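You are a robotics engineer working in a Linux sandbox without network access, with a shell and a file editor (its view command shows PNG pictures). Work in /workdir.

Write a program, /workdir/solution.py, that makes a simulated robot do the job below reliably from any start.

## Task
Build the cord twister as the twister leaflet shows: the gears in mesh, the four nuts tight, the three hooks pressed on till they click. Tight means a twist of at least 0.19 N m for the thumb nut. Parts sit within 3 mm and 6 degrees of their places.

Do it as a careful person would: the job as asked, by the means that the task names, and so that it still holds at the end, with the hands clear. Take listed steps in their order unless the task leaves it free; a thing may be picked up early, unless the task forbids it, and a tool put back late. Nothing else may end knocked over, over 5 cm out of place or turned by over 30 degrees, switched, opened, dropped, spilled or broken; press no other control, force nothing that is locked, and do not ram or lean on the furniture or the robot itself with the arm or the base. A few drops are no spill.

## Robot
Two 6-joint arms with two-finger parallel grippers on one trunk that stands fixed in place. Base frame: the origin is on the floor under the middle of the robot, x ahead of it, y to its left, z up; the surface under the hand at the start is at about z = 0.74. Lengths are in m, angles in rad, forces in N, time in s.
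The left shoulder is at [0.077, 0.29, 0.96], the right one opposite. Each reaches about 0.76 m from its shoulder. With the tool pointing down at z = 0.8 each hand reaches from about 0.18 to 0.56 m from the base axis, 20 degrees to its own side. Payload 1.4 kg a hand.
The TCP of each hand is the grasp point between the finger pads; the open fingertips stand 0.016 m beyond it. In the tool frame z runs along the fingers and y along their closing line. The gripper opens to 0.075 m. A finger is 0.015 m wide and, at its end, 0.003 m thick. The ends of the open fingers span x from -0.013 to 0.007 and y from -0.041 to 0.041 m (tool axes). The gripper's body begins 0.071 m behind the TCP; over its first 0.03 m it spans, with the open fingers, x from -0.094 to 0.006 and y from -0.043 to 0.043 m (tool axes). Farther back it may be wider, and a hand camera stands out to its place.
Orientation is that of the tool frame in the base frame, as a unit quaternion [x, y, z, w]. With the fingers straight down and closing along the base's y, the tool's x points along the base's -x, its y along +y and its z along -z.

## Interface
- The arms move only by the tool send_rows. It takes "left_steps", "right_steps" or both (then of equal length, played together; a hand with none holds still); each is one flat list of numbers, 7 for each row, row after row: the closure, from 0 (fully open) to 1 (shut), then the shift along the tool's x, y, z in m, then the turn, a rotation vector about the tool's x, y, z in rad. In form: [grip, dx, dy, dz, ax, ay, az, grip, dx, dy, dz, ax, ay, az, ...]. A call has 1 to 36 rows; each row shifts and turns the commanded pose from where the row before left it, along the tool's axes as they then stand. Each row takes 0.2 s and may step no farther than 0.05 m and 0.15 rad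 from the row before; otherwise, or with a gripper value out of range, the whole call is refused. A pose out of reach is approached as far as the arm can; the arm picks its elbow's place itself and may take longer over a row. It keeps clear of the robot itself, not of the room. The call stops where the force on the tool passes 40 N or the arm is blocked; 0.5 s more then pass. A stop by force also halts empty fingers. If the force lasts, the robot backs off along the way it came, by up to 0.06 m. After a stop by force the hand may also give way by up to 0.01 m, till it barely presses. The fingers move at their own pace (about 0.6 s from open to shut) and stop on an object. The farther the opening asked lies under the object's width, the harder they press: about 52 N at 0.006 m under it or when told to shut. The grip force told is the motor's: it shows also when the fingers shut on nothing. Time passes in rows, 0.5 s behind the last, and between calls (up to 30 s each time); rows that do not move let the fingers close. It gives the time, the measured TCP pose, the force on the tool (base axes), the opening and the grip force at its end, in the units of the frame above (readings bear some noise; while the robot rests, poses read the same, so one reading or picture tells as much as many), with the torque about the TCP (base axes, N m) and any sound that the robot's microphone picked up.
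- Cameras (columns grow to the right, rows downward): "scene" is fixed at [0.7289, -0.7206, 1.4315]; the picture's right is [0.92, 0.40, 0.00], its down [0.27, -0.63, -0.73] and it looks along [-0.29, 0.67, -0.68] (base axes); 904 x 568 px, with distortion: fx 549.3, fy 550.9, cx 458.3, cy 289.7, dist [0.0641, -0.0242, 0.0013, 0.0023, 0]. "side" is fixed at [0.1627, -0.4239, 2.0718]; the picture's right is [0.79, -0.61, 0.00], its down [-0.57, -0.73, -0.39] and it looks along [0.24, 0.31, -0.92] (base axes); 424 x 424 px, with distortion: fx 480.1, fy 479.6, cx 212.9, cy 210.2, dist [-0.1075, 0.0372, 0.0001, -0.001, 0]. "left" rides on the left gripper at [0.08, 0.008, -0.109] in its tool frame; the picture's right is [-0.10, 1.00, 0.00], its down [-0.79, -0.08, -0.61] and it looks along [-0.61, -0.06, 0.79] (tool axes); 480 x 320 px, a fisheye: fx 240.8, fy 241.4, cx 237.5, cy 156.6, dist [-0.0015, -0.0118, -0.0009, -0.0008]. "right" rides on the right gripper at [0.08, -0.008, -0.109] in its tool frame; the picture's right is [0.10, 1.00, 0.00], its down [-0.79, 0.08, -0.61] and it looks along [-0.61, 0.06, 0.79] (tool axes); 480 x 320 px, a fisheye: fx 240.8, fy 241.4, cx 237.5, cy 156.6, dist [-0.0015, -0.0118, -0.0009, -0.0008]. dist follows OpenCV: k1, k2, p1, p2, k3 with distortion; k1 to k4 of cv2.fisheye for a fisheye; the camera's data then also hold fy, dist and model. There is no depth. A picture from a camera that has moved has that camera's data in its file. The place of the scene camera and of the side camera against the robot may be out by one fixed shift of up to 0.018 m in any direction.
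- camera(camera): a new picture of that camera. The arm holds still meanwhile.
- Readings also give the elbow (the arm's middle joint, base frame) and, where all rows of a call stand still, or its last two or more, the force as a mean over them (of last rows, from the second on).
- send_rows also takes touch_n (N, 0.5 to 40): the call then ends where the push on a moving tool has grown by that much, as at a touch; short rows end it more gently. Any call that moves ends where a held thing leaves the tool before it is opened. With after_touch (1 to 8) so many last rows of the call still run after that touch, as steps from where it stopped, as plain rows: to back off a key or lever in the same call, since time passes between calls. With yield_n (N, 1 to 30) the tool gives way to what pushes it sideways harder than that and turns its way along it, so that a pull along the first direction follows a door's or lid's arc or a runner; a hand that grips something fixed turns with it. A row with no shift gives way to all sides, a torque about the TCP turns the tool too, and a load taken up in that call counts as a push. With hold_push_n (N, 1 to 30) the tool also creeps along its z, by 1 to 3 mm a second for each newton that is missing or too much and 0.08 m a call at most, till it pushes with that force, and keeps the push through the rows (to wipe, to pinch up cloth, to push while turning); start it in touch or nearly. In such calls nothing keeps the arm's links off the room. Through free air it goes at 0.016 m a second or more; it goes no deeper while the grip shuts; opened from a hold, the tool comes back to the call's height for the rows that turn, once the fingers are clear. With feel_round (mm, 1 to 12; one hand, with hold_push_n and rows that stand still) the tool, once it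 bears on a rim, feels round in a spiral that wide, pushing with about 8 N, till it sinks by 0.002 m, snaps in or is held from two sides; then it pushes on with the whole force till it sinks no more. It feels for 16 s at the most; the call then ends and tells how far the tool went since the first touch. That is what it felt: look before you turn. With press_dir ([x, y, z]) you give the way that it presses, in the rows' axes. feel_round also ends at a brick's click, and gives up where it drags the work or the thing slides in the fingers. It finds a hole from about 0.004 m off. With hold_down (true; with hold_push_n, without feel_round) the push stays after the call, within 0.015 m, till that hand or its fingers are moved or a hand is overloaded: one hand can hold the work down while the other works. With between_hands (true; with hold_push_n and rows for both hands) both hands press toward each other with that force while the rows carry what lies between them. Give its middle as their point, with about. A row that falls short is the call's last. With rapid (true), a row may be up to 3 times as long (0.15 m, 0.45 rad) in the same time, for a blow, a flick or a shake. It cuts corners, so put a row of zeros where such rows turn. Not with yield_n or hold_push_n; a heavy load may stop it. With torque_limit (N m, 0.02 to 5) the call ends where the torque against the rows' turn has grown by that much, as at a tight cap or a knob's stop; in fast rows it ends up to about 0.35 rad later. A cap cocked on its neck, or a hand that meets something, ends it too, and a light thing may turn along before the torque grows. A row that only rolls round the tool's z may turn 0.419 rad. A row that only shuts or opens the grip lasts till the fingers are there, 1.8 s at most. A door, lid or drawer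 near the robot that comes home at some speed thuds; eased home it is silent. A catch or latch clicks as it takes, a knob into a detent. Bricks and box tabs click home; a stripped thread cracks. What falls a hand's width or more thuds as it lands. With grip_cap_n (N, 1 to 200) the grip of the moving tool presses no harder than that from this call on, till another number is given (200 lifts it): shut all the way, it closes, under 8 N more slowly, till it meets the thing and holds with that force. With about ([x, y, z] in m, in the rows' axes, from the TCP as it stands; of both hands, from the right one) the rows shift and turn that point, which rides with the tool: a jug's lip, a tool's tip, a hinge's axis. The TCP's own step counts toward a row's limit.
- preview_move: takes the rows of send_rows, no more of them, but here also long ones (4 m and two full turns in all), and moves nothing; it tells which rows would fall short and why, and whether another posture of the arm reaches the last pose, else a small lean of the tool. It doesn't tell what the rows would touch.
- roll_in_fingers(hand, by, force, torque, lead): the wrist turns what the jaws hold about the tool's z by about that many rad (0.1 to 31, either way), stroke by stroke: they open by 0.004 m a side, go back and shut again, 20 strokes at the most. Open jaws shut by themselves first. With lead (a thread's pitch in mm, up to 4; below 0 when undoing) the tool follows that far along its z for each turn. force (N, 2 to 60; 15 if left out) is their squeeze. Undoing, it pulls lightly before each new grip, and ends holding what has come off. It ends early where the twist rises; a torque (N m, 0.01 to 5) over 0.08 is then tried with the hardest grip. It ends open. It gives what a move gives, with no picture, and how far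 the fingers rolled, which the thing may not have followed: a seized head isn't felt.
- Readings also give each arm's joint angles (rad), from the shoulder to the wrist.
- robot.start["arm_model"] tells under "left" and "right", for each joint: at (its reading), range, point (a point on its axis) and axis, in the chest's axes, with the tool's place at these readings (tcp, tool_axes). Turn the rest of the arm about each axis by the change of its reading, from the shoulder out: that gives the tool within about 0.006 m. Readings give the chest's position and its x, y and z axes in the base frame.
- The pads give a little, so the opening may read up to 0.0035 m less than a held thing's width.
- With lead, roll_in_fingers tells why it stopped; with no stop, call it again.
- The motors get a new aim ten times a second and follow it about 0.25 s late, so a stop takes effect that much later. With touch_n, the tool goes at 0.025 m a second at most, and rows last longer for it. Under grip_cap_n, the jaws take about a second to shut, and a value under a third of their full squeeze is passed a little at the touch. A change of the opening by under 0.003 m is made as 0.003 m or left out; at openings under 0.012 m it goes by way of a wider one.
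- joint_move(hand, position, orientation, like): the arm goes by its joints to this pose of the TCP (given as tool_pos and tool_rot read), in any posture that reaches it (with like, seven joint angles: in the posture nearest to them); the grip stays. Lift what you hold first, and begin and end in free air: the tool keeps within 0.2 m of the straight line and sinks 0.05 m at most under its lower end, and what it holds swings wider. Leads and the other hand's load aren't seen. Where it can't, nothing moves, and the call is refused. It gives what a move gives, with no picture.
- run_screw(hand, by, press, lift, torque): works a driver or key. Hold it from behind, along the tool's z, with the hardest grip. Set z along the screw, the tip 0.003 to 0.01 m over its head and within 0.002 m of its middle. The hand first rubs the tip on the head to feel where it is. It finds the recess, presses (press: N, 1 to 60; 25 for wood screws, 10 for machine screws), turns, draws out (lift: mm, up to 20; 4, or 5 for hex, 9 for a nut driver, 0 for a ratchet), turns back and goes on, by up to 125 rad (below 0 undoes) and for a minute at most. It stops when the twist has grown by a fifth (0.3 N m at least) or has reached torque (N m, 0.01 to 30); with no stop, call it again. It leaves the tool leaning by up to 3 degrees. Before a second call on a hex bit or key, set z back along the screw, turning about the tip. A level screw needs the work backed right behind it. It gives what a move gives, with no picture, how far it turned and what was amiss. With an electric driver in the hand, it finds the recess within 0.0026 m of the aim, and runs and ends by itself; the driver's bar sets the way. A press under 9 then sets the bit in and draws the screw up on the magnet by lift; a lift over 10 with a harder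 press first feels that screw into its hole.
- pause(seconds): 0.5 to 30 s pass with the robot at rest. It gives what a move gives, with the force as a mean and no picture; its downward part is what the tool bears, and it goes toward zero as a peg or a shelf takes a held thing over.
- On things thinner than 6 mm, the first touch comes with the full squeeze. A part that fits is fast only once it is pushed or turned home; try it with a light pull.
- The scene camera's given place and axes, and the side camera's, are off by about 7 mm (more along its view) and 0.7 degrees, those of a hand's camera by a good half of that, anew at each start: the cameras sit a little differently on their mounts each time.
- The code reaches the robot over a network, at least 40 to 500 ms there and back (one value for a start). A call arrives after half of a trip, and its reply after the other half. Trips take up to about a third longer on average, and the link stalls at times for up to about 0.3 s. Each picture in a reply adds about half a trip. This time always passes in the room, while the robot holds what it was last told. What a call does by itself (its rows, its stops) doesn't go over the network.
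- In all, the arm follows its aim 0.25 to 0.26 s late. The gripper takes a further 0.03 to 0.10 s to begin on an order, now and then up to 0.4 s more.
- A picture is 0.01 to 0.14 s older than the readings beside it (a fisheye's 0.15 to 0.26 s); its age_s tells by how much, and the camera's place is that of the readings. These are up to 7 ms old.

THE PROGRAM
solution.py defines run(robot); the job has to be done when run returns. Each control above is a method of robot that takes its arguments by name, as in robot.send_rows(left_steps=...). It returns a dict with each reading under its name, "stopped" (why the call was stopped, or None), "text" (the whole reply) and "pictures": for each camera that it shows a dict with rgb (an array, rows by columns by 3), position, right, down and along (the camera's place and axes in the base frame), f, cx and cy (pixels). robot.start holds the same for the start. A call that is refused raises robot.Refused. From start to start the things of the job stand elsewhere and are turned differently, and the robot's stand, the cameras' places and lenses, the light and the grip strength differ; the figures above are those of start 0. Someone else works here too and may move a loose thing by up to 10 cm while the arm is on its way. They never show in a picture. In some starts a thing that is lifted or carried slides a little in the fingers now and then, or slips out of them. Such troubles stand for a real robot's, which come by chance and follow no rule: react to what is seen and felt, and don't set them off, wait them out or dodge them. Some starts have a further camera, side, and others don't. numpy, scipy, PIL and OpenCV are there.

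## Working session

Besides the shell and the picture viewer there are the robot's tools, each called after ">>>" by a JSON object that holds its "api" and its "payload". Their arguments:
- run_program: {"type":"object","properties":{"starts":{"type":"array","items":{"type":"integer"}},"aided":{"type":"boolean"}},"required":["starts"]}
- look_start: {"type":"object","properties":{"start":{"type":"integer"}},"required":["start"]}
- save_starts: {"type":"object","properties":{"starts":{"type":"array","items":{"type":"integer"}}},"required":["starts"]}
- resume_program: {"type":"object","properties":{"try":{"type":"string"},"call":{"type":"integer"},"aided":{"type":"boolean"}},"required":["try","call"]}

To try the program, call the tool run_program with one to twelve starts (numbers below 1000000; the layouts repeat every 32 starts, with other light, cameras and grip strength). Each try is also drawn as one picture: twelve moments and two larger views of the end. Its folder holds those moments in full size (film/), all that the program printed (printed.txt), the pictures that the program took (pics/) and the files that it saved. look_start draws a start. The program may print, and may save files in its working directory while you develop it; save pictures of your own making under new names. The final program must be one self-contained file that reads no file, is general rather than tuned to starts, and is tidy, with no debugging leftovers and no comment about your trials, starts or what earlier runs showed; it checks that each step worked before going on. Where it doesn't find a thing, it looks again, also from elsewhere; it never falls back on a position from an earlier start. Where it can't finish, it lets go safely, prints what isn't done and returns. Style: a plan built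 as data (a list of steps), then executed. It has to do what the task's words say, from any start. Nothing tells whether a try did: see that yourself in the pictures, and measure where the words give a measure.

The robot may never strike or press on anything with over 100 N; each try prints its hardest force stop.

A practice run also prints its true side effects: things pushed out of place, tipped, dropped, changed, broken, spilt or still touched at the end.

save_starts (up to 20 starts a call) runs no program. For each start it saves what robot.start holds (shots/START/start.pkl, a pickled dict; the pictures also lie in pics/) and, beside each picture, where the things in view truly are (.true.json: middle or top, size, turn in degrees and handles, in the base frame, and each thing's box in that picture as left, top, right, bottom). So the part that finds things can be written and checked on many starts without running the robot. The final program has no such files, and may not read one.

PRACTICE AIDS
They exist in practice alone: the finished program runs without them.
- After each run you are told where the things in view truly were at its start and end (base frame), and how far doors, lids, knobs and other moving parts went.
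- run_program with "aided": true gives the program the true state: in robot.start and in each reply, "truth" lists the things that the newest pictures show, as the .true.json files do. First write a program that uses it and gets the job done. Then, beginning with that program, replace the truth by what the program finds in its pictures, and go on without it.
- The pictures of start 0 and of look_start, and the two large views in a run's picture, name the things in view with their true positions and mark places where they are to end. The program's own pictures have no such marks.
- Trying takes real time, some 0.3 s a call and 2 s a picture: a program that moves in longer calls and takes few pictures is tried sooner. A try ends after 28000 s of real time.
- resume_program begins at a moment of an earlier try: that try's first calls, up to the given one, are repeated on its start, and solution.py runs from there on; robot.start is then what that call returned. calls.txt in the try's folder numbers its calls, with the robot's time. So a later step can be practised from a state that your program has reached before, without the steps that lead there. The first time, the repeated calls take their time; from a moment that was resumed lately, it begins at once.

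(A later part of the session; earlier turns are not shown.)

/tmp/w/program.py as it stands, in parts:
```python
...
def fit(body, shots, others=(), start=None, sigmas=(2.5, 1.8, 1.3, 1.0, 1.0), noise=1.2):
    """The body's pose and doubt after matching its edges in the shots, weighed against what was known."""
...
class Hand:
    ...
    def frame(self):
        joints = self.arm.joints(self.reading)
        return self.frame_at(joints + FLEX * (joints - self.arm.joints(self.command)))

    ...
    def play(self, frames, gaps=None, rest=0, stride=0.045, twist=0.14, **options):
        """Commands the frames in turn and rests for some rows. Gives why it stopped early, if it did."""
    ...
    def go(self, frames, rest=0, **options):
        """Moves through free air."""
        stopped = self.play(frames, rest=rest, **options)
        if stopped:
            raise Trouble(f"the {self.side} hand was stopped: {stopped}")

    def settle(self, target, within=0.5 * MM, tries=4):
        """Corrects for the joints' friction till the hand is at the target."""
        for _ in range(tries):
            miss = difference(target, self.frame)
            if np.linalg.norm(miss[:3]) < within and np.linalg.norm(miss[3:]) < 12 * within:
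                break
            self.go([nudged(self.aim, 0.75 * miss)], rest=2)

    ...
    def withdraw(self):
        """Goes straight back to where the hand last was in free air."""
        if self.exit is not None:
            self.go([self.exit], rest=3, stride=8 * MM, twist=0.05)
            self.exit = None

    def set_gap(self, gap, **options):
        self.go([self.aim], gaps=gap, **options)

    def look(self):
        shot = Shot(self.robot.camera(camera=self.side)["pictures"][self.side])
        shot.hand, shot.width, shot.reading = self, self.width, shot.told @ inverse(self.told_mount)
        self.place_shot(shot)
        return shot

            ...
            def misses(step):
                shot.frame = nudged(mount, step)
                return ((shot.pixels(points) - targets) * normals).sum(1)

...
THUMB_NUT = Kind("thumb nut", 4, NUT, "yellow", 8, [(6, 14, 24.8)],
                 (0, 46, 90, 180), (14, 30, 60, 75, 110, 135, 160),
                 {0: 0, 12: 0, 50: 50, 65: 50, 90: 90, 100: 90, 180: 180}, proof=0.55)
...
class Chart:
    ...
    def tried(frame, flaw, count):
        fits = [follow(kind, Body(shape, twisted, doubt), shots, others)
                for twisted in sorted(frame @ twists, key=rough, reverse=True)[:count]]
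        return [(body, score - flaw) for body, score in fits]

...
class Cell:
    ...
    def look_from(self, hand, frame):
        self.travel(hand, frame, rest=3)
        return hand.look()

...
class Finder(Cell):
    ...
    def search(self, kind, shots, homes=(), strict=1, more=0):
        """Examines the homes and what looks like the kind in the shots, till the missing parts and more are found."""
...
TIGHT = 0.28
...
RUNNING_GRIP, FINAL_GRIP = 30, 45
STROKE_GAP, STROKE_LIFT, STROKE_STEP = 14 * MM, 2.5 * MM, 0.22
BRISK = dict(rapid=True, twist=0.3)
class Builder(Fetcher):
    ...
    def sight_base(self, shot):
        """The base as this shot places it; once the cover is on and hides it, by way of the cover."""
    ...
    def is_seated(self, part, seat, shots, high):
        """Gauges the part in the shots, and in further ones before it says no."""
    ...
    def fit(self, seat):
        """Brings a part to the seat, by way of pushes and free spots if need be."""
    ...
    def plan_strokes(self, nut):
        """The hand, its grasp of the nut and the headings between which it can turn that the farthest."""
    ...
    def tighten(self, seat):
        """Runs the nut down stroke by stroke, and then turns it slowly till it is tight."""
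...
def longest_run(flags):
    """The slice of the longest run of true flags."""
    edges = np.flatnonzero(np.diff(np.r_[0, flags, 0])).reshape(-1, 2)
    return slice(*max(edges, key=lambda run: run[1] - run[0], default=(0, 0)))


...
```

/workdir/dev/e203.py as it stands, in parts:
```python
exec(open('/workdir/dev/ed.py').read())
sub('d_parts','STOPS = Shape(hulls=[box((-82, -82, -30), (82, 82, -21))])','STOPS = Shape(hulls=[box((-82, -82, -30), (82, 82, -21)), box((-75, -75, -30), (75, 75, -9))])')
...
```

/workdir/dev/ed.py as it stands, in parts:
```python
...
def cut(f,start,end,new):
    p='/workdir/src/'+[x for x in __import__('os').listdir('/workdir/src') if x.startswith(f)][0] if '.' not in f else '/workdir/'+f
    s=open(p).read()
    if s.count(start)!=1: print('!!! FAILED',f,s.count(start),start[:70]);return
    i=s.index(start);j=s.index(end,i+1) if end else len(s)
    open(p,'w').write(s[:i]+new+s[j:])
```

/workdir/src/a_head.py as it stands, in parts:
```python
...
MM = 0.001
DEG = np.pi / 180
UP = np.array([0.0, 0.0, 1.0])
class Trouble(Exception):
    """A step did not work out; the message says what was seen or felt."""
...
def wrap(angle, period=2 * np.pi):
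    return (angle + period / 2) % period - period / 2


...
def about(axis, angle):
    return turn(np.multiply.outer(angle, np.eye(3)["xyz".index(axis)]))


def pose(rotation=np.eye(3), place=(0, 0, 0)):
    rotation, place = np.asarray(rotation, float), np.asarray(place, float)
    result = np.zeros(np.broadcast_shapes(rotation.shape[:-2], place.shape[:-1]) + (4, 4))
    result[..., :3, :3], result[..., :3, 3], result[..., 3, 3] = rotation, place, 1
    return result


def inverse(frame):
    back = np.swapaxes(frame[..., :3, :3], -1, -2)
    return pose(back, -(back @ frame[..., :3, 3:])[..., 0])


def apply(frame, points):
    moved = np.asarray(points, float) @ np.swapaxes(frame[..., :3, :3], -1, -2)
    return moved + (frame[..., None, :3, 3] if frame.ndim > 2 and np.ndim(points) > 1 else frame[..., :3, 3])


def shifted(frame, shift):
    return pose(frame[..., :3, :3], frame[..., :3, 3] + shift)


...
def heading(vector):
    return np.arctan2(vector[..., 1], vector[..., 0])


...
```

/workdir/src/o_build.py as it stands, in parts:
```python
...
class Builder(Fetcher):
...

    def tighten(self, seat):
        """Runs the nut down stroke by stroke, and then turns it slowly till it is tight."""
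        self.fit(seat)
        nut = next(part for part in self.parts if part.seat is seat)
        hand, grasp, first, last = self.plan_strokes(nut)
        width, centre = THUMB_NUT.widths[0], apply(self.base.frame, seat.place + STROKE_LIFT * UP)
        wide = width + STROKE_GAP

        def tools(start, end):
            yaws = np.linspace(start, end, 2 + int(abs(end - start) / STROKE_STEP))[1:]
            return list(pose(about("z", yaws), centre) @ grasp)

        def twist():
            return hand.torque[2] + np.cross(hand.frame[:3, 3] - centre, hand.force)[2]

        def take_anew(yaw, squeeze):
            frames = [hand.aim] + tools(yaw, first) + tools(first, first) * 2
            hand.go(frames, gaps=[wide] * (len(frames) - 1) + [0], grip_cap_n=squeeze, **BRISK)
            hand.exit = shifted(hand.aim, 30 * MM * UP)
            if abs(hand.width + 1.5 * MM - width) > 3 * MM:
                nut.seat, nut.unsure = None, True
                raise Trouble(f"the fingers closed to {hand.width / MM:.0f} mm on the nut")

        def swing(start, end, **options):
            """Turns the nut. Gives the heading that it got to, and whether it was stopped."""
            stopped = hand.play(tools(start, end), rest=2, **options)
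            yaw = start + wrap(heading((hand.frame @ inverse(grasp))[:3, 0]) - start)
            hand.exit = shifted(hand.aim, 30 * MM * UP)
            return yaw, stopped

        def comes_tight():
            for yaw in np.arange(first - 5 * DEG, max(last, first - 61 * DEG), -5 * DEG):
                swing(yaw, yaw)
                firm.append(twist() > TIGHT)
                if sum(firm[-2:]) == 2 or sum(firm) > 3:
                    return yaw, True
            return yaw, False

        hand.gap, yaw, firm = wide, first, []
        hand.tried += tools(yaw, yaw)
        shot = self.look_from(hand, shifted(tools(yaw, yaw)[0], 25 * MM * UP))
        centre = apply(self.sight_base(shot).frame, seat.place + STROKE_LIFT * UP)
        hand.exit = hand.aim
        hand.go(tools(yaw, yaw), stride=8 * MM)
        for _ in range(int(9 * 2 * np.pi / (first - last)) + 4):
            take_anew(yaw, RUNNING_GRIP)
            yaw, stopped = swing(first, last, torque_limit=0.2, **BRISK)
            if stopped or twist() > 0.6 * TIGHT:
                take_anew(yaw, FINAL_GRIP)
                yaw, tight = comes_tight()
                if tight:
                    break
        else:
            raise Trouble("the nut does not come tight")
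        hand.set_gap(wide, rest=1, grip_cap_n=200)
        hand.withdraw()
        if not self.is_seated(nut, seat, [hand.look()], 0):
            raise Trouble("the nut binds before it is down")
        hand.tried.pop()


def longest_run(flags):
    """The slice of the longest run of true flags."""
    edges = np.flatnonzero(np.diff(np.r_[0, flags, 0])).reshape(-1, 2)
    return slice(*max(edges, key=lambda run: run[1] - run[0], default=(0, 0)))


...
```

View /workdir/v/m.png

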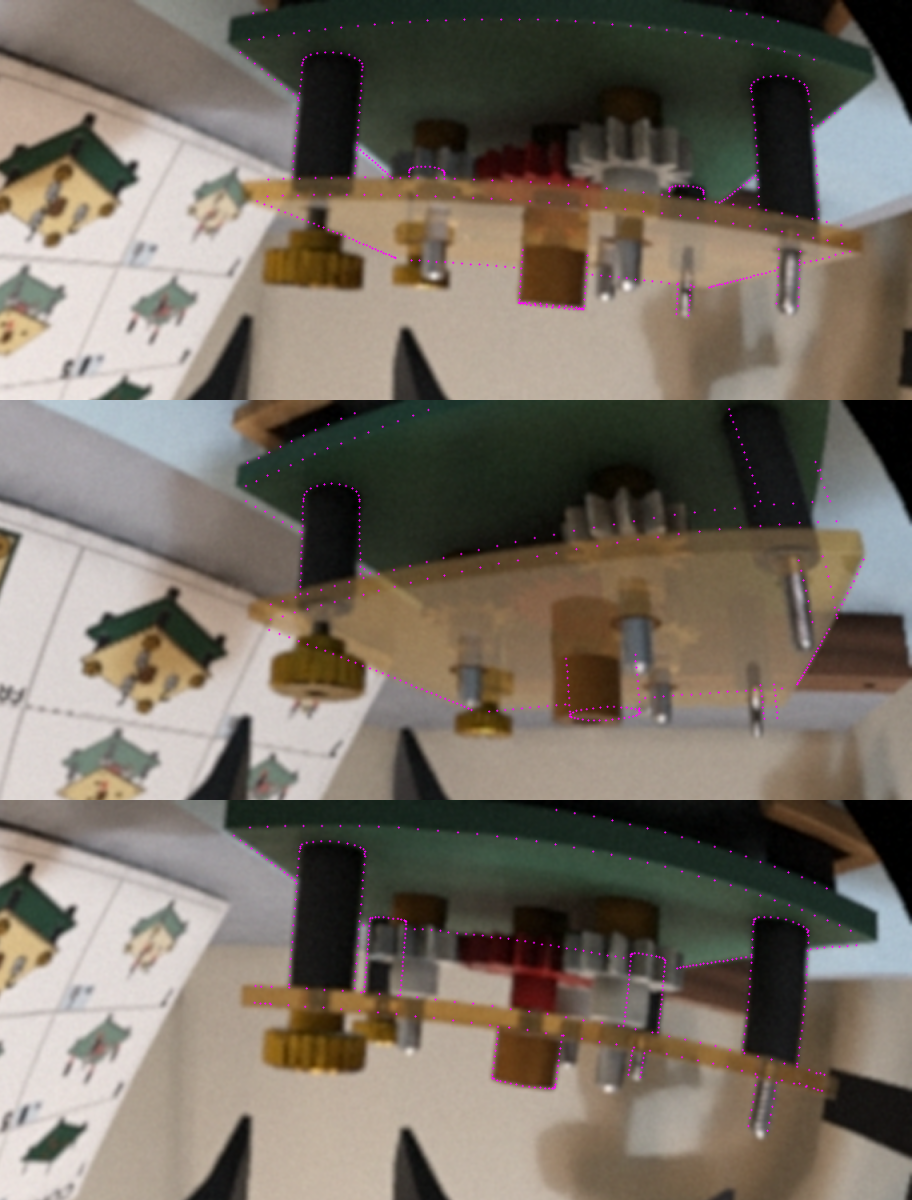

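```bash
cd /workdir && cat > dev/t101.py <<'EOF'
import glob,re,numpy as np
for f in sorted(glob.glob('/workdir/runs/0[34][0-9]_start*/log.txt')):
    if int(f.split('/')[-2][:3])<36: continue
    L=open(f).read().split('\n')
    for i,l in enumerate(L):
        if l.startswith('  STROKES'):
            w=[];end='';sight=''
            for m in L[i+1:]:
                if m.startswith(('== check','  STROKES')): break
                if m.startswith('  SIGHT') and not sight: sight=m[8:60].split('mm')[0]
                if m.startswith('!!!'): end=m[4:90];break
                if "'grip_cap_n': 30" in m or "'grip_cap_n': 45" in m: w.append(float(re.search(r' w=([-\d.]+)',m).group(1)))
            print(f.split('/')[-2],l[10:].rsplit(' ',1)[0],sight,'n',len(w),'w',w[:1],min(w or [0]),end)
EOF
python dev/t101.py
```

```text
036_start33 left tilt 50 at [-6.9  0.  17.8] 25.0..-60.0 [-0.  -0.8  0.9] n 26 w [22.7] 22.4 
036_start34 left tilt 0 at [-0.  0. 19.] 40.0..-80.0 [-0.8 -1.4  2.2] n 20 w [24.0] 22.5 
036_start35 left tilt 45 at [-6.4  0.  18.4] 35.0..-60.0 [-0.3 -0.7  0.2] n 26 w [23.4] 22.2 
036_start43 left tilt 45 at [-6.4  0.  18.4] 40.0..-60.0 [1.  0.3 1.3] n 24 w [23.2] 22.6 
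036_start44 right tilt 0 at [-0.  0. 19.] 100.0..-20.0 [-1.  -2.1  0.3] n 20 w [23.8] 22.5 
036_start47 left tilt 45 at [-6.4  0.  18.4] 40.0..-65.0 [ 2.8  1.9 -0.9] n 24 w [23.0] 22.4 
036_start51 left tilt 45 at [-6.4  0.  18.4] 40.0..-65.0 [2.2 0.9 0.2] n 23 w [22.9] 22.3 
036_start53 left tilt 45 at [-6.4  0.  18.4] 40.0..-60.0 [1.5 0.4 1.1] n 24 w [22.8] 22.3 
036_start56 left tilt 35 at [-5.2  0.  19.4] 25.0..-90.0 [ 0.5 -0.   0.8] n 21 w [23.8] 22.4 
036_start60 left tilt 20 at [-3.1  0.  18.5] 30.0..-85.0 [-0.   0.7  0.4] n 23 w [22.8] 22.5 
036_start61 left tilt 20 at [-3.1  0.  18.5] 40.0..-80.0 [ 0.   0.6 -0.3] n 20 w [23.7] 22.3 
039_start33 left tilt 50 at [-6.9  0.  17.8] 25.0..-60.0 [ 1.  -0.9  0.9] n 26 w [23.8] 22.4 
039_start37 left tilt 5 at [-0.8  0.  19. ] 45.0..-75.0 [ 0.2 -0.6  0.1] n 20 w [22.7] 22.4 
039_start38 left tilt 45 at [-6.4  0.  18.4] 30.0..-75.0 [0.7 0.  1.1] n 22 w [24.0] 22.2 
039_start41 left tilt 50 at [-6.9  0.  17.8] 20.0..-75.0 [-0.9 -1.4 -1.9] n 26 w [22.3] 0.0 tighten nut 1: the fingers closed to 0 mm on the nut
039_start41 left tilt 50 at [-6.9  0.  17.8] 20.0..-75.0 [-2.5 -1.8 -1.5] n 2 w [24.0] 0.0 tighten nut 1: the fingers closed to 0 mm on the nut
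039_start41 left tilt 50 at [-6.9  0.  17.8] 20.0..-75.0 [ 0.5 -2.7 -2.5] n 1 w [0.0] 0.0 tighten nut 1: the fingers closed to 0 mm on the nut
039_start41 left tilt 50 at [-6.9  0.  17.8] 20.0..-75.0 [ 1.1 -3.3 -2. ] n 1 w [0.0] 0.0 tighten nut 1: the fingers closed to 0 mm on the nut
039_start41 left tilt 50 at [-6.9  0.  17.8] 20.0..-75.0 [-2.6 -1.8 -1.7] n 1 w [0.0] 0.0 tighten nut 1: the fingers closed to 0 mm on the nut
039_start41 left tilt 50 at [-6.9  0.  17.8] 20.0..-75.0 [-1.9 -1.  -1.7] n 4 w [23.7] 22.3 
039_start50 right tilt 30 at [-4.5  0.  19.8] 85.0..-30.0 [-1.2 -0.8  0.1] n 21 w [23.1] 22.7 
039_start54 right tilt 30 at [-4.5  0.  19.8] 85.0..-30.0 [ 0.6 -1.9  1. ] n 21 w [22.6] 22.2 
039_start55 left tilt 0 at [-0.  0. 19.] 40.0..-80.0 [-2.7 -0.9  0.1] n 20 w [23.9] 22.5 
039_start59 left tilt 15 at [-2.3  0.  18.7] 35.0..-85.0 [-0.3 -1.8  1.4] n 20 w [23.5] 22.7 
039_start60 left tilt 20 at [-3.1  0.  18.5] 30.0..-85.0 [-0.5 -2.2  0.7] n 21 w [23.4] 22.5 
040_start64 right tilt 0 at [-0.  0. 19.] 90.0..-30.0 [-0.   1.2 -0. ] n 20 w [23.6] 22.6 
040_start68 left tilt 25 at [-3.8  0.  18.2] 35.0..-85.0 [-0.5 -0.4  0.8] n 20 w [22.7] 22.4 
040_start71 left tilt 0 at [-0.  0. 19.] 40.0..-80.0 [ 0.1 -1.3  0.1] n 20 w [23.1] 22.5 
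040_start72 left tilt 10 at [-1.6  0.  18.9] 30.0..-90.0 [-1.  -0.5  1.2] n 20 w [23.4] 22.5 
040_start74 right tilt 50 at [-6.9  0.  17.8] 75.0..-25.0 [ 0.6 -1.1  1.2] n 24 w [22.5] 22.5 
040_start77 left tilt 30 at [-4.5  0.  19.8] 45.0..-75.0 [ 1.1 -2.2  0.1] n 20 w [23.2] 22.4 
040_start78 right tilt 50 at [-6.9  0.  17.8] 80.0..-20.0 [ 1.1 -1.3  0.1] n 24 w [24.0] 22.2 
040_start81 left tilt 45 at [-6.4  0.  18.4] 30.0..-75.0 [-2.2 -1.4  0.5] n 22 w [23.2] 22.4 
040_start84 left tilt 15 at [-2.3  0.  18.7] 30.0..-90.0 [-0.8 -1.3  0.4] n 20 w [23.9] 22.5 
040_start89 left tilt 35 at [-5.2  0.  19.4] 35.0..-75.0 [-0.8 -2.3 -0.1] n 22 w [22.4] 22.4 
040_start95 left tilt 5 at [-0.8  0.  19. ] 45.0..-75.0 [ 0.2 -0.4  0.2] n 20 w [22.6] 22.6 
041_start65 left tilt 50 at [-6.9  0.  17.8] 25.0..-60.0 [-1.5 -1.1 -0.2] n 27 w [23.8] 22.3 
041_start66 left tilt 35 at [-5.2  0.  19.4] 35.0..-75.0 [ 1.  -2.2  1.2] n 22 w [23.3] 22.7 
041_start67 left tilt 10 at [-1.6  0.  18.9] 45.0..-75.0 [0.8 1.3 0.2] n 20 w [22.7] 22.4 
041_start69 left tilt 5 at [-0.8  0.  19. ] 45.0..-75.0 [ 1.4 -1.7  0.9] n 20 w [22.6] 22.6 
041_start79 left tilt 5 at [-0.8  0.  19. ] 50.0..-70.0 [-0.6  2.6 -1.1] n 20 w [24.0] 22.3 
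041_start83 left tilt 5 at [-0.8  0.  19. ] 50.0..-70.0 [0.2 1.2 0.1] n 20 w [23.8] 22.4 
041_start85 left tilt 45 at [-6.4  0.  18.4] 40.0..-60.0 [-0.3 -2.   0.7] n 24 w [23.8] 22.5 
041_start88 left tilt 35 at [-5.2  0.  19.4] 25.0..-90.0 [-1.1 -2.7  0.3] n 20 w [23.7] 22.5 
041_start91 left tilt 15 at [-2.3  0.  18.7] 35.0..-85.0 [ 1.2 -0.8  0.4] n 20 w [23.4] 22.6 
041_start94 right tilt 70 at [-8.5  0.  13.1] 60.0..10.0 [-0.8 -0.2 -0.1] n 50 w [22.7] 22.4 
```

```bash
cd /workdir && f=runs/039_start41/log.txt; n=$(grep -n "STROKES" $f | head -1 | cut -d: -f1); sed -n "$((n-2)),$((n+12))p" $f | cut -c1-230; echo ...; m=$(grep -n "closed to 0" $f | head -1 | cut -d: -f1); sed -n "$((m-7)),$((m+75))p" $f | grep -v "camera\|track" | cut -c1-230
```

```text
  GAUGE ov104 thumb nut True h 5.9 sc 0.72/ 0.41 TRUE [-4.  1.  0.] tilt 0 yaw -130.0
== checkpoint 13 call 488 tighten nut 1 real 1094 cpu 125 MB 408
  STROKES left tilt 50 at [-6.9  0.  17.8] 20.0..-75.0 0.8s
#489 t=886.6 send_rows r 16  p=[ 273.  -430.1  983.3] F=[1.0, 0.0, 0.3] T=[0.03, 0.02, -0.03] w=34.3 g=0.1 
#490 t=891.2 send_rows l 19  p=[593.9  36.2 849.9] F=[-1.6, 0.2, 0.5] T=[0.01, -0.01, 0.01] w=38.4 g=0.0 
#491 camera left
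  SIGHT [-0.9 -1.4 -1.9]mm [-0.2  0.7  0.2]deg [0.3 0.5 0.2]
#492 t=893.3 send_rows l 4  p=[594.   34.9 823.5] F=[1.8, -0.3, 0.5] T=[-0.02, 0.04, 0.02] w=38.4 g=0.1 
#493 t=896.0 send_rows l 7 {'grip_cap_n': 30, 'rapid': True} p=[600.4  27.7 834.4] F=[-1.7, 1.3, 1.2] T=[0.02, -0.05, 0.01] w=22.3 g=26.7 
#494 t=898.8 send_rows l 10 {'torque_limit': 0.2, 'rapid': True} p=[590.   37.1 813.4] F=[9.3, -5.7, -2.3] T=[0.04, 0.37, 0.08] w=22.3 g=27.3 
#495 t=902.5 send_rows l 11 {'grip_cap_n': 30, 'rapid': True} p=[598.9  28.  832.3] F=[1.7, -1.6, 1.8] T=[0.0, 0.06, -0.01] w=22.6 g=28.2 
#496 t=905.3 send_rows l 10 {'torque_limit': 0.2, 'rapid': True} p=[588.8  37.8 810.1] F=[8.3, -6.7, -2.0] T=[0.06, 0.34, 0.03] w=22.3 g=26.3 
#497 t=909.1 send_rows l 11 {'grip_cap_n': 30, 'rapid': True} p=[600.4  28.9 836.6] F=[2.5, -0.9, 3.8] T=[0.02, 0.11, -0.09] w=22.3 g=27.8 
#498 t=911.8 send_rows l 10 {'torque_limit': 0.2, 'rapid': True} p=[588.3  36.2 812.2] F=[8.4, -6.2, -0.2] T=[0.08, 0.28, -0.01] w=22.3 g=27.5 
#499 t=915.6 send_rows l 11 {'grip_cap_n': 30, 'rapid': True} p=[598.9  28.6 835.3] F=[0.3, -1.6, 4.2] T=[-0.03, 0.05, -0.03] w=22.5 g=27.7 
...
#537 t=1040.8 send_rows l 11 {'grip_cap_n': 30, 'rapid': True} p=[600.6  29.2 836.2] F=[-0.5, 0.2, 3.3] T=[-0.04, -0.05, -0.01] w=22.3 g=28.6 
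#538 t=1043.7 send_rows l 10 {'torque_limit': 0.2, 'rapid': True} p=[591.8  34.5 816.2] F=[5.6, -3.5, 0.0] T=[-0.01, 0.18, 0.05] w=22.2 g=28.4 
#539 t=1047.4 send_rows l 11 {'grip_cap_n': 30, 'rapid': True} p=[599.5  28.6 834.5] F=[1.7, -1.8, 1.6] T=[0.0, 0.03, -0.02] w=22.3 g=26.7 
#540 t=1050.1 send_rows l 10 {'torque_limit': 0.2, 'rapid': True} p=[592.7  35.2 816.2] F=[7.7, -4.0, -0.4] T=[0.03, 0.21, 0.06] w=22.2 g=29.2 
#541 t=1054.0 send_rows l 11 {'grip_cap_n': 30, 'rapid': True} p=[600.6  28.9 835.1] F=[4.1, -3.0, 2.5] T=[0.09, 0.08, 0.04] w=22.3 g=30.0 
#542 t=1055.6 send_rows l 10 {'torque_limit': 0.2, 'rapid': True} p=[599.6  29.6 829.1] F=[-0.2, 1.1, -7.8] T=[0.05, -0.04, 0.02] w=22.2 g=28.9 stopped in row 3 (left hand): the torque grew by the amount asked; the commanded pose 
#543 t=1058.0 send_rows l 6 {'grip_cap_n': 45, 'rapid': True} p=[602.7  27.3 840. ] F=[3.4, -1.7, 0.4] T=[0.01, 0.01, -0.03] w=0.0 g=36.7 
!!! tighten nut 1: the fingers closed to 0 mm on the nut
#544 t=1059.1 send_rows l 1 {'grip_cap_n': 200} p=[603.5  27.1 839.7] F=[1.7, -0.2, 0.8] T=[-0.03, 0.01, 0.02] w=13.9 g=0.1 
#545 t=1061.3 send_rows l 7  p=[603.   28.1 868.8] F=[0.0, 0.0, 0.0] T=[-0.02, 0.01, -0.01] w=13.9 g=0.0 
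#546 t=1064.5 send_rows l 11  p=[613.2  67.7 870.7] F=[-0.2, 1.0, 0.1] T=[-0.02, 0.03, 0.01] w=13.9 g=0.1 
#547 t=1065.5 joint_mov l 0 {'hand': 'left', 'position': [0.613, 0.068, 0.871], 'like': [0.314, 1.03, 0.0, 0.815, 0.812, 1.525, 1.26], 'orientation': [-0.437, 0.866, -0.186, 0.154]} p=[612.7  68.2 869.7] F=[0.7, -0.1, -0.2] T=[0.0
#548 t=1067.0 send_rows l 4  p=[607.7  71.1 862.4] F=[0.1, 0.0, -0.3] T=[-0.02, -0.02, 0.04] w=13.9 g=0.0 
#550 t=1074.0 send_rows l 28  p=[541.2  62.4 845.2] F=[-1.9, 0.4, -0.1] T=[0.01, -0.03, 0.01] w=13.9 g=0.1 
  IDENT ov[105, 106] thumb nut at [603.  20. 820.] asked [602.  22. 825.] sc 0.77 tilt 4.0 head -35.0 5.1s TRUE [-7.  5.  5.] tilt 0 yaw -163.0
#552 t=1081.7 send_rows l 4  p=[540.4  66.2 850.4] F=[1.4, -0.4, -0.3] T=[0.02, 0.0, 0.03] w=13.9 g=0.1 
  SIGHT [ 1.9  0.8 -1.1]mm [0.1 0.3 0.4]deg [0.1 0.4 0.4]
  GAUGE ov107 thumb nut False h -2.5 sc 0.64/ 0.15 TRUE [-7.  5.  1.] tilt 0 yaw -163.0
#554 t=1089.0 send_rows l 28  p=[601.8  69.2 867.7] F=[1.2, 0.5, 0.4] T=[0.01, 0.03, -0.02] w=13.9 g=0.0 
  SIGHT [ 1.5 -4.6  1. ]mm [ 0.  -0.1  0.2]deg [1.  0.2 1.2]
  GAUGE ov108 thumb nut True h -1.2 sc 0.64/ 0.25 TRUE [-6.  3.  0.] tilt 0 yaw -163.0
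  STROKES left tilt 50 at [-6.9  0.  17.8] 20.0..-75.0 0.8s
#556 t=1094.3 send_rows l 15  p=[594.9  35.6 850.5] F=[-0.2, -0.2, 0.7] T=[-0.01, 0.01, 0.0] w=39.0 g=0.1 
  SIGHT [-2.5 -1.8 -1.5]mm [-0.2  0.7  0.2]deg [0.3 0.5 0.2]
#558 t=1096.3 send_rows l 4  p=[592.5  35.4 824.2] F=[1.5, 0.1, 1.0] T=[0.01, 0.03, 0.01] w=39.0 g=0.0 
#559 t=1099.2 send_rows l 7 {'grip_cap_n': 30, 'rapid': True} p=[595.9  27.5 833.3] F=[-1.7, 1.3, 2.6] T=[-0.09, -0.03, -0.04] w=24.0 g=28.6 
#560 t=1101.1 send_rows l 10 {'torque_limit': 0.2, 'rapid': True} p=[594.3  31.1 826.3] F=[-0.4, 0.9, -0.3] T=[-0.03, -0.04, -0.23] w=22.3 g=28.7 stopped in row 4 (left hand): the torque grew by the amount asked; the commanded pos
#561 t=1103.5 send_rows l 6 {'grip_cap_n': 45, 'rapid': True} p=[602.2  30.7 838.3] F=[3.3, -1.8, 4.3] T=[0.02, 0.01, -0.03] w=0.0 g=35.6 
!!! tighten nut 1: the fingers closed to 0 mm on the nut
#562 t=1104.6 send_rows l 1 {'grip_cap_n': 200} p=[601.1  31.  838.2] F=[-1.6, 0.9, 2.4] T=[0.01, -0.02, -0.01] w=13.9 g=0.1 
#563 t=1106.8 send_rows l 7  p=[594.   32.3 860.2] F=[0.9, 0.8, -1.0] T=[0.03, 0.0, 0.03] w=13.9 g=0.1 
#564 t=1109.9 send_rows l 11  p=[606.8  72.8 861.5] F=[1.8, -0.5, 0.6] T=[0.0, -0.04, -0.03] w=13.9 g=0.0 
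#565 t=1111.0 joint_mov l 0 {'hand': 'left', 'position': [0.607, 0.073, 0.862], 'like': [0.314, 1.038, 0.0, 0.817, 0.841, 1.538, 1.262], 'orientation': [-0.442, 0.869, -0.168, 0.144]} p=[606.7  73.5 860.6] F=[0.7, -0.7, 1.3] T=[0.
#566 t=1112.6 send_rows l 4  p=[606.7  71.  861.1] F=[-1.4, 0.4, 0.0] T=[0.03, 0.01, 0.02] w=13.9 g=0.0 
#568 t=1119.5 send_rows l 28  p=[541.   63.1 844.6] F=[-0.3, 0.2, -0.5] T=[-0.01, 0.0, 0.03] w=13.9 g=0.1 
  IDENT ov[109, 110] thumb nut at [603.  19. 819.] asked [602.  22. 825.] sc 0.79 tilt 4.0 head -38.0 4.7s TRUE [-7.  6.  6.] tilt 0 yaw -169.0
#570 t=1126.8 send_rows l 4  p=[540.4  65.6 849.8] F=[-0.1, -0.3, 0.0] T=[0.01, -0.03, -0.01] w=13.9 g=0.0 
  SIGHT [ 1.6  0.7 -1.6]mm [0.1 0.3 0.4]deg [0.1 0.4 0.4]
  GAUGE ov111 thumb nut True h -2.4 sc 0.63/ 0.35 TRUE [-6.  3.  0.] tilt 0 yaw -169.0
  STROKES left tilt 50 at [-6.9  0.  17.8] 20.0..-75.0 0.8s
#572 t=1133.1 send_rows l 20  p=[594.3  36.1 851.6] F=[0.1, 0.3, 1.1] T=[-0.01, 0.04, -0.03] w=39.0 g=0.1 
  SIGHT [ 0.5 -2.7 -2.5]mm [ 0.1  0.5 -0. ]deg [0.3 0.6 0.2]
#574 t=1135.2 send_rows l 4  p=[595.8  33.  824.1] F=[-0.6, 0.1, 0.5] T=[0.0, 0.02, 0.0] w=39.0 g=0.1 
#575 t=1138.6 send_rows l 7 {'grip_cap_n': 30, 'rapid': True} p=[604.3  27.5 838. ] F=[-2.2, 1.2, 3.3] T=[0.02, -0.06, -0.05] w=0.0 g=30.0 
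!!! tighten nut 1: the fingers closed to 0 mm on the nut
#576 t=1139.8 send_rows l 1 {'grip_cap_n': 200} p=[604.2  27.2 838.5] F=[1.2, 0.1, 3.8] T=[0.03, 0.0, -0.03] w=13.9 g=0.0 
#577 t=1141.9 send_rows l 7  p=[597.1  29.9 859.4] F=[0.2, -0.5, 0.1] T=[0.05, 0.0, 0.01] w=13.9 g=0.0 
#578 t=1145.1 send_rows l 11  p=[607.3  71.1 860.8] F=[-0.1, 0.4, -0.5] T=[0.0, -0.02, 0.0] w=13.9 g=0.1 
#580 t=1152.0 send_rows l 28  p=[539.3  62.6 841.3] F=[-1.1, 1.3, -0.4] T=[0.01, -0.02, 0.01] w=13.9 g=0.0 
  IDENT ov[112, 113] thumb nut at [603.  20. 821.] asked [602.  22. 825.] sc 0.77 tilt 5.0 head -44.0 4.2s TRUE [-7.  5.  4.] tilt 0 yaw -169.0
#582 t=1158.8 send_rows l 4  p=[539.4  66.  850. ] F=[-0.7, -0.5, 0.0] T=[-0.02, 0.02, 0.0] w=13.9 g=0.1 
  SIGHT [ 1.3  0.6 -1.7]mm [0.1 0.4 0.5]deg [0.1 0.4 0.4]
  GAUGE ov114 thumb nut True h -2.2 sc 0.64/ 0.36 TRUE [-6.  3.  0.] tilt 0 yaw -169.0
  STROKES left tilt 50 at [-6.9  0.  17.8] 20.0..-75.0 0.7s
#584 t=1164.8 send_rows l 19  p=[594.2  35.5 851. ] F=[-0.1, -0.6, 0.3] T=[-0.01, 0.0, 0.0] w=39.0 g=0.1 
  SIGHT [ 1.1 -3.3 -2. ]mm [0.2 0.7 0.3]deg [0.3 0.5 0.3]
#586 t=1166.8 send_rows l 4  p=[595.5  32.9 825.1] F=[-1.0, 0.6, 0.0] T=[0.0, 0.03, -0.02] w=39.0 g=0.2 
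#587 t=1170.0 send_rows l 7 {'grip_cap_n': 30, 'rapid': True} p=[604.   27.9 838.9] F=[2.5, -2.5, 3.3] T=[0.04, -0.01, 0.0] w=0.0 g=30.0 
!!! tighten nut 1: the fingers closed to 0 mm on the nut
#588 t=1171.4 send_rows l 1 {'grip_cap_n': 200} p=[604.6  27.  838.6] F=[0.2, 0.2, 3.3] T=[0.02, -0.06, -0.02] w=13.9 g=0.1 
#589 t=1173.5 send_rows l 7  p=[597.8  30.  858.1] F=[2.2, -2.6, -0.1] T=[0.0, -0.04, 0.0] w=13.9 g=0.0 
#590 t=1176.7 send_rows l 11  p=[607.2  71.  859.9] F=[-0.4, 0.5, -0.4] T=[0.02, 0.01, 0.02] w=13.9 g=0.1 
#592 t=1183.6 send_rows l 28  p=[539.8  62.3 843.3] F=[1.5, -1.4, 0.0] T=[-0.01, 0.02, 0.05] w=13.9 g=0.2 
  IDENT ov[115, 116] thumb nut at [603.  20. 820.] asked [602.  22. 825.] sc 0.79 tilt 5.0 head -39.0 4.5s TRUE [-7.  5.  5.] tilt 0 yaw -169.0
#594 t=1190.5 send_rows l 4  p=[540.4  66.  850.8] F=[0.3, -1.6, 0.4] T=[0.03, 0.01, 0.02] w=13.9 g=0.1 
  SIGHT [ 1.5  0.8 -1.3]mm [0.1 0.3 0.4]deg [0.1 0.4 0.4]
  GAUGE ov117 thumb nut False h -2.5 sc 0.69/ 0.14 TRUE [-7.  5.  1.] tilt 0 yaw -169.0
```

```bash
cd /workdir && cat > dev/t102.py <<'EOF'
import glob,re,sys,numpy as np
def vec(m,k): return np.array(eval(re.sub(r'(?<=[\d.])\s+(?=[-\d])',',',re.search(k+r'=(\[[^\]]*\])',m).group(1))))
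for f in sorted(glob.glob('/workdir/runs/%s_start*/log.txt'%sys.argv[1])):
    L=open(f).read().split('\n')
    for i,l in enumerate(L):
        if l.startswith('  STROKES'):
            free=[];fin=[];final=False
            for m in L[i+1:]:
                if m.startswith(('== check','  STROKES','!!!')): break
                if "'grip_cap_n': 200" in m: break
                if 'send_rows' not in m: continue
                if "'grip_cap_n': 45" in m: final=True;fin.append('|')
                elif "'grip_cap_n': 30" in m: final=False
                elif 'torque_limit' in m: free.append(vec(m,'T')[2])
                elif final: fin.append('%.2f'%vec(m,'T')[2])
            print(f.split('/')[-2],l[10:].split(' at')[0],'free %.2f..%.2f'%tuple(np.percentile(free[:-1] or [0],[5,95])),' '.join(fin))
EOF
python dev/t102.py '04[01]'
```

```text
040_start64 right tilt 0 free -0.01..0.08 | 0.23 0.35 0.25 0.26 0.23 0.04 0.04 -0.07 0.18 0.41 0.46
040_start68 left tilt 25 free -0.01..0.05 | 0.16 0.23 0.19 0.15 -0.01 -0.04 0.18 0.33 0.44
040_start71 left tilt 0 free -0.03..0.05 | 0.19 0.26 0.32 0.43
040_start72 left tilt 10 free -0.01..0.03 | 0.13 0.22 0.20 0.29 0.35
040_start74 right tilt 50 free -0.03..0.06 | 0.14 0.16 0.06 0.04 -0.07 0.18 0.25 0.31 0.35
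040_start77 left tilt 30 free -0.00..0.06 | -0.01 -0.01 0.15 0.24 0.26 0.37 0.41
040_start78 right tilt 50 free -0.02..0.06 | 0.13 0.18 0.16 0.27 0.33 0.37
040_start81 left tilt 45 free -0.04..0.05 | 0.00 0.05 0.13 0.19 0.21 0.30 0.34
040_start84 left tilt 15 free -0.02..0.04 | 0.21 0.21 0.33 0.40
040_start89 left tilt 35 free -0.01..0.06 | 0.31 0.32
040_start95 left tilt 5 free -0.00..0.07 | -0.02 -0.09 0.08 0.30 0.31
041_start65 left tilt 50 free 0.01..0.07 | 0.23 0.19 0.21 0.33 0.40
041_start66 left tilt 35 free -0.01..0.06 | 0.13 0.21 0.20 0.15 0.07 0.01 0.16 0.28 0.32
041_start67 left tilt 10 free -0.02..0.05 | 0.08 0.11 -0.02 -0.09 0.08 0.20 0.26 0.35 0.40
041_start69 left tilt 5 free -0.00..0.05 | 0.23 0.21 0.11 0.04 -0.04 0.12 0.37 0.46
041_start79 left tilt 5 free -0.03..0.05 | 0.20 0.24 0.31 0.36
041_start83 left tilt 5 free -0.01..0.07 | 0.19 0.27 0.30 0.28 0.22 0.14 -0.01 -0.07 0.12 0.34 0.37
041_start85 left tilt 45 free -0.03..0.04 | 0.12 0.17 0.36 0.23 0.29 0.37
041_start88 left tilt 35 free -0.02..0.05 | 0.08 0.19 0.23 0.26 0.34 0.37
041_start91 left tilt 15 free -0.02..0.04 | 0.16 0.24 0.18 0.18 0.09 -0.02 0.00 0.20 0.31 0.36
041_start94 right tilt 70 free -0.05..0.05 | 0.12 0.13 0.14 -0.01 0.01 -0.02 0.16 0.30 0.34
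```

```bash
cd /workdir && cat dev/ed.py && cat > dev/e10.py <<'EOF'
exec(open('/workdir/dev/ed.py').read())
cut('o_build','    def tighten(self, seat):','def longest_run(flags):','''    def tighten(self, seat):
        """Runs the nut down stroke by stroke, and then turns it slowly till it is tight."""
        self.fit(seat)
        nut = next(part for part in self.parts if part.seat is seat)
        hand, grasp, first, last = self.plan_strokes(nut)
        place = seat.place + STROKE_LIFT * UP
        hover = pose(about("z", first), apply(self.base.frame, place) + 25 * MM * UP) @ grasp
        hand.gap = THUMB_NUT.widths[0] + STROKE_GAP
        hand.tried.append(hover)
        centre = apply(self.sight_base(self.look_from(hand, hover)).frame, place)
        tight = Spanner(hand, grasp, centre, first, last).run_down()
        hand.set_gap(THUMB_NUT.widths[0] + STROKE_GAP, rest=1, grip_cap_n=200)
        hand.withdraw()
        if not self.is_seated(nut, seat, [hand.look()], 0 if tight else seat.thread):
            nut.seat, nut.unsure = None, True
            raise Trouble("the nut is not down on its stud")
        if not tight:
            raise Trouble("the fingers do not get the nut tight")
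        hand.tried.pop()


class Spanner:
    """A hand that turns the nut at the centre with a grasp, in strokes from the heading first to the heading last.

    trim is how far the hand has to be sent beside the nut for its soft joints to bring it there.
    """

    def __init__(self, hand, grasp, centre, first, last):
        self.hand, self.grasp, self.centre, self.first, self.last = hand, grasp, centre, first, last
        self.yaw, self.trim = first, np.zeros(3)

    def tools(self, end):
        yaws = np.linspace(self.yaw, end, 2 + int(abs(end - self.yaw) / STROKE_STEP))[1:]
        return list(pose(about("z", yaws), self.centre + self.trim) @ self.grasp)

    def twist(self):
        return self.hand.torque[2] + np.cross(self.hand.frame[:3, 3] - self.centre, self.hand.force)[2]

    def holds(self):
        return abs(self.hand.width + 1.5 * MM - THUMB_NUT.widths[0]) < 3 * MM

    def take(self, squeeze, hasty):
        """Lets go, turns back and grips, a little lower each time that it misses. Tells whether it holds the nut."""
        hand, wide = self.hand, THUMB_NUT.widths[0] + STROKE_GAP
        back, self.yaw = self.tools(self.first), self.first
        gaps = [wide] * (len(back) + 2) + [0 if hasty else wide]
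        hand.play([hand.aim] + back + back[-1:] * 2, gaps, grip_cap_n=squeeze, **BRISK)
        for sink in (0, 2 * MM, 4 * MM):
            if self.holds():
                break
            if hand.gap < wide / 2:
                hand.set_gap(wide)
            hand.settle(pose(about("z", self.first), self.centre - sink * UP) @ self.grasp, 1 * MM, 3)
            self.trim = np.clip((hand.aim @ inverse(self.grasp))[:3, 3] - self.centre, -8 * MM, 8 * MM)
            hand.play([hand.aim], 0, rest=2, grip_cap_n=squeeze)
        hand.exit = shifted(hand.aim, 30 * MM * UP)
        return self.holds()

    def swing(self, end, **options):
        """Turns the nut toward the heading end. Tells whether it was stopped."""
        stopped = self.hand.play(self.tools(end), rest=2, **options)
        self.yaw += wrap(heading((self.hand.frame @ inverse(self.grasp))[:3, 0]) - self.yaw)
        self.hand.exit = shifted(self.hand.aim, 30 * MM * UP)
        return stopped

    def run_down(self):
        """Tells whether the nut came tight: the twist then stays high from one small step to the next."""
        firm = []
        self.hand.exit = self.hand.aim
        self.hand.go(self.tools(self.first), stride=8 * MM)
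        for stroke in range(int(9 * 2 * np.pi / (self.first - self.last)) + 4):
            if not self.take(RUNNING_GRIP, hasty=stroke > 0):
                return False
            if self.swing(self.last, torque_limit=0.2, **BRISK) or self.twist() > 0.6 * TIGHT:
                if not self.take(FINAL_GRIP, hasty=False):
                    return False
                for yaw in np.arange(self.first - 5 * DEG, max(self.last, self.first - 61 * DEG), -5 * DEG):
                    self.swing(yaw)
                    firm.append(self.holds() and self.twist() > TIGHT)
                    if sum(firm[-2:]) == 2 or sum(firm) > 3:
                        return True
        return False


''')
EOF
sed -n 1,40p src/a_head.py | head -60; grep -n "def nudged" -A6 src/a_head.py; grep -n "def difference" -A6 src/a_head.py; grep -n "class Fetcher" -B2 -A30 src/n_push.py | head -80
```

```text
import sys
def sub(f,old,new):
    p='/workdir/src/'+[x for x in __import__('os').listdir('/workdir/src') if x.startswith(f)][0] if '.' not in f else '/workdir/'+f
    s=open(p).read()
    if s.count(old)!=1: print('!!! FAILED',f,s.count(old),old[:70]);return
    open(p,'w').write(s.replace(old,new))
def cut(f,start,end,new):
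    p='/workdir/src/'+[x for x in __import__('os').listdir('/workdir/src') if x.startswith(f)][0] if '.' not in f else '/workdir/'+f
    s=open(p).read()
    if s.count(start)!=1: print('!!! FAILED',f,s.count(start),start[:70]);return
    i=s.index(start);j=s.index(end,i+1) if end else len(s)
    open(p,'w').write(s[:i]+new+s[j:])
"""Builds the cord twister with two arms, guided by the hand cameras."""
import copy
import functools
import itertools

import cv2
import numpy as np
from scipy.linalg import block_diag
from scipy.ndimage import map_coordinates
from scipy.spatial import ConvexHull
from scipy.spatial.transform import Rotation

MM = 0.001
DEG = np.pi / 180
UP = np.array([0.0, 0.0, 1.0])


class Trouble(Exception):
    """A step did not work out; the message says what was seen or felt."""


# ---------------------------------------------------------------- poses

def unit(v):
    v = np.asarray(v, float)
    return v / (np.linalg.norm(v, axis=-1, keepdims=True) + 1e-12)


def wrap(angle, period=2 * np.pi):
    return (angle + period / 2) % period - period / 2


def turn(vector):
    """Rotation matrices of rotation vectors."""
    vector = np.array(vector, float)
    if vector.ndim == 1:
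        return cv2.Rodrigues(vector)[0]
    return Rotation.from_rotvec(vector.reshape(-1, 3)).as_matrix().reshape(vector.shape + (3,))


70:def nudged(frame, step):
71-    """The frame shifted by step[:3] and turned about its origin by step[3:], in its parent's axes."""
72-    step = np.asarray(step, float)
73-    return pose(turn(step[..., 3:]) @ frame[..., :3, :3], frame[..., :3, 3] + step[..., :3])
74-
75-
76-def difference(frame, other):
76:def difference(frame, other):
77-    """The step that nudges other into frame."""
78-    spin = turn_vector(frame[..., :3, :3] @ np.swapaxes(other[..., :3, :3], -1, -2))
79-    return np.concatenate([frame[..., :3, 3] - other[..., :3, 3], spin], -1)
80-
81-
82-def swung(frame, centre, vector):
138-
139-
140:class Fetcher(Handler):
141-    """Brings parts out of places where the fingers cannot get round them."""
142-
143-    def push(self, part, push):
144-        """Pushes the part some way toward a better place. Tells whether there was such a push."""
145-        if push.pusher is None:
146-            return False
147-        hand, start, shift = push.pusher.hand, push.start, push.shift
148-        hand.gap = 0 if hand.part else push.pusher.gap
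149-        hand.tried.append(start)
150-        shot = self.look_from(hand, shifted(start, HOVER * UP))
151-        if hand.part:
152-            tip = hand.load.frame[:3, 3]
153-            self.inspect(hand, shot)
154-            start = start @ pose(place=tip - hand.load.frame[:3, 3])
155-        seen, score, _ = track(part, shot, self.others(part) + hand.held())
156-        if score > LEAST_FIT and np.linalg.norm(seen.middle - part.middle) < 8 * MM:
157-            start = shifted(start, (seen.middle - part.middle) * [1, 1, 0.5])
158-        part.unsure, hand.exit = True, hand.aim
159-        hand.go([start], rest=2, stride=8 * MM)
160-        hand.settle(start, 1.5 * MM, 1)
161-        if hand.play([shifted(hand.aim, shift + 1.6 * RUN_UP * unit(shift))], rest=3, stride=5 * MM, touch_n=20):
162-            shift = unit(shift) * max(difference(hand.frame, start)[:3] @ unit(shift) - RUN_UP, MM)
163-        swept = part.middle + np.outer(np.linspace(0, 1, 9), shift)
164-        for other in self.parts:
165-            other.unsure |= not other.seat and other.distance(swept).min() < part.shape.radius + 8 * MM
166-        part.frame = shifted(part.frame, shift)
167-        hand.exit = hand.within_reach(shifted(hand.aim, HOVER * UP - RUN_UP * unit(shift)))
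168-        hand.withdraw()
169-        self.review()
170-        return True
```

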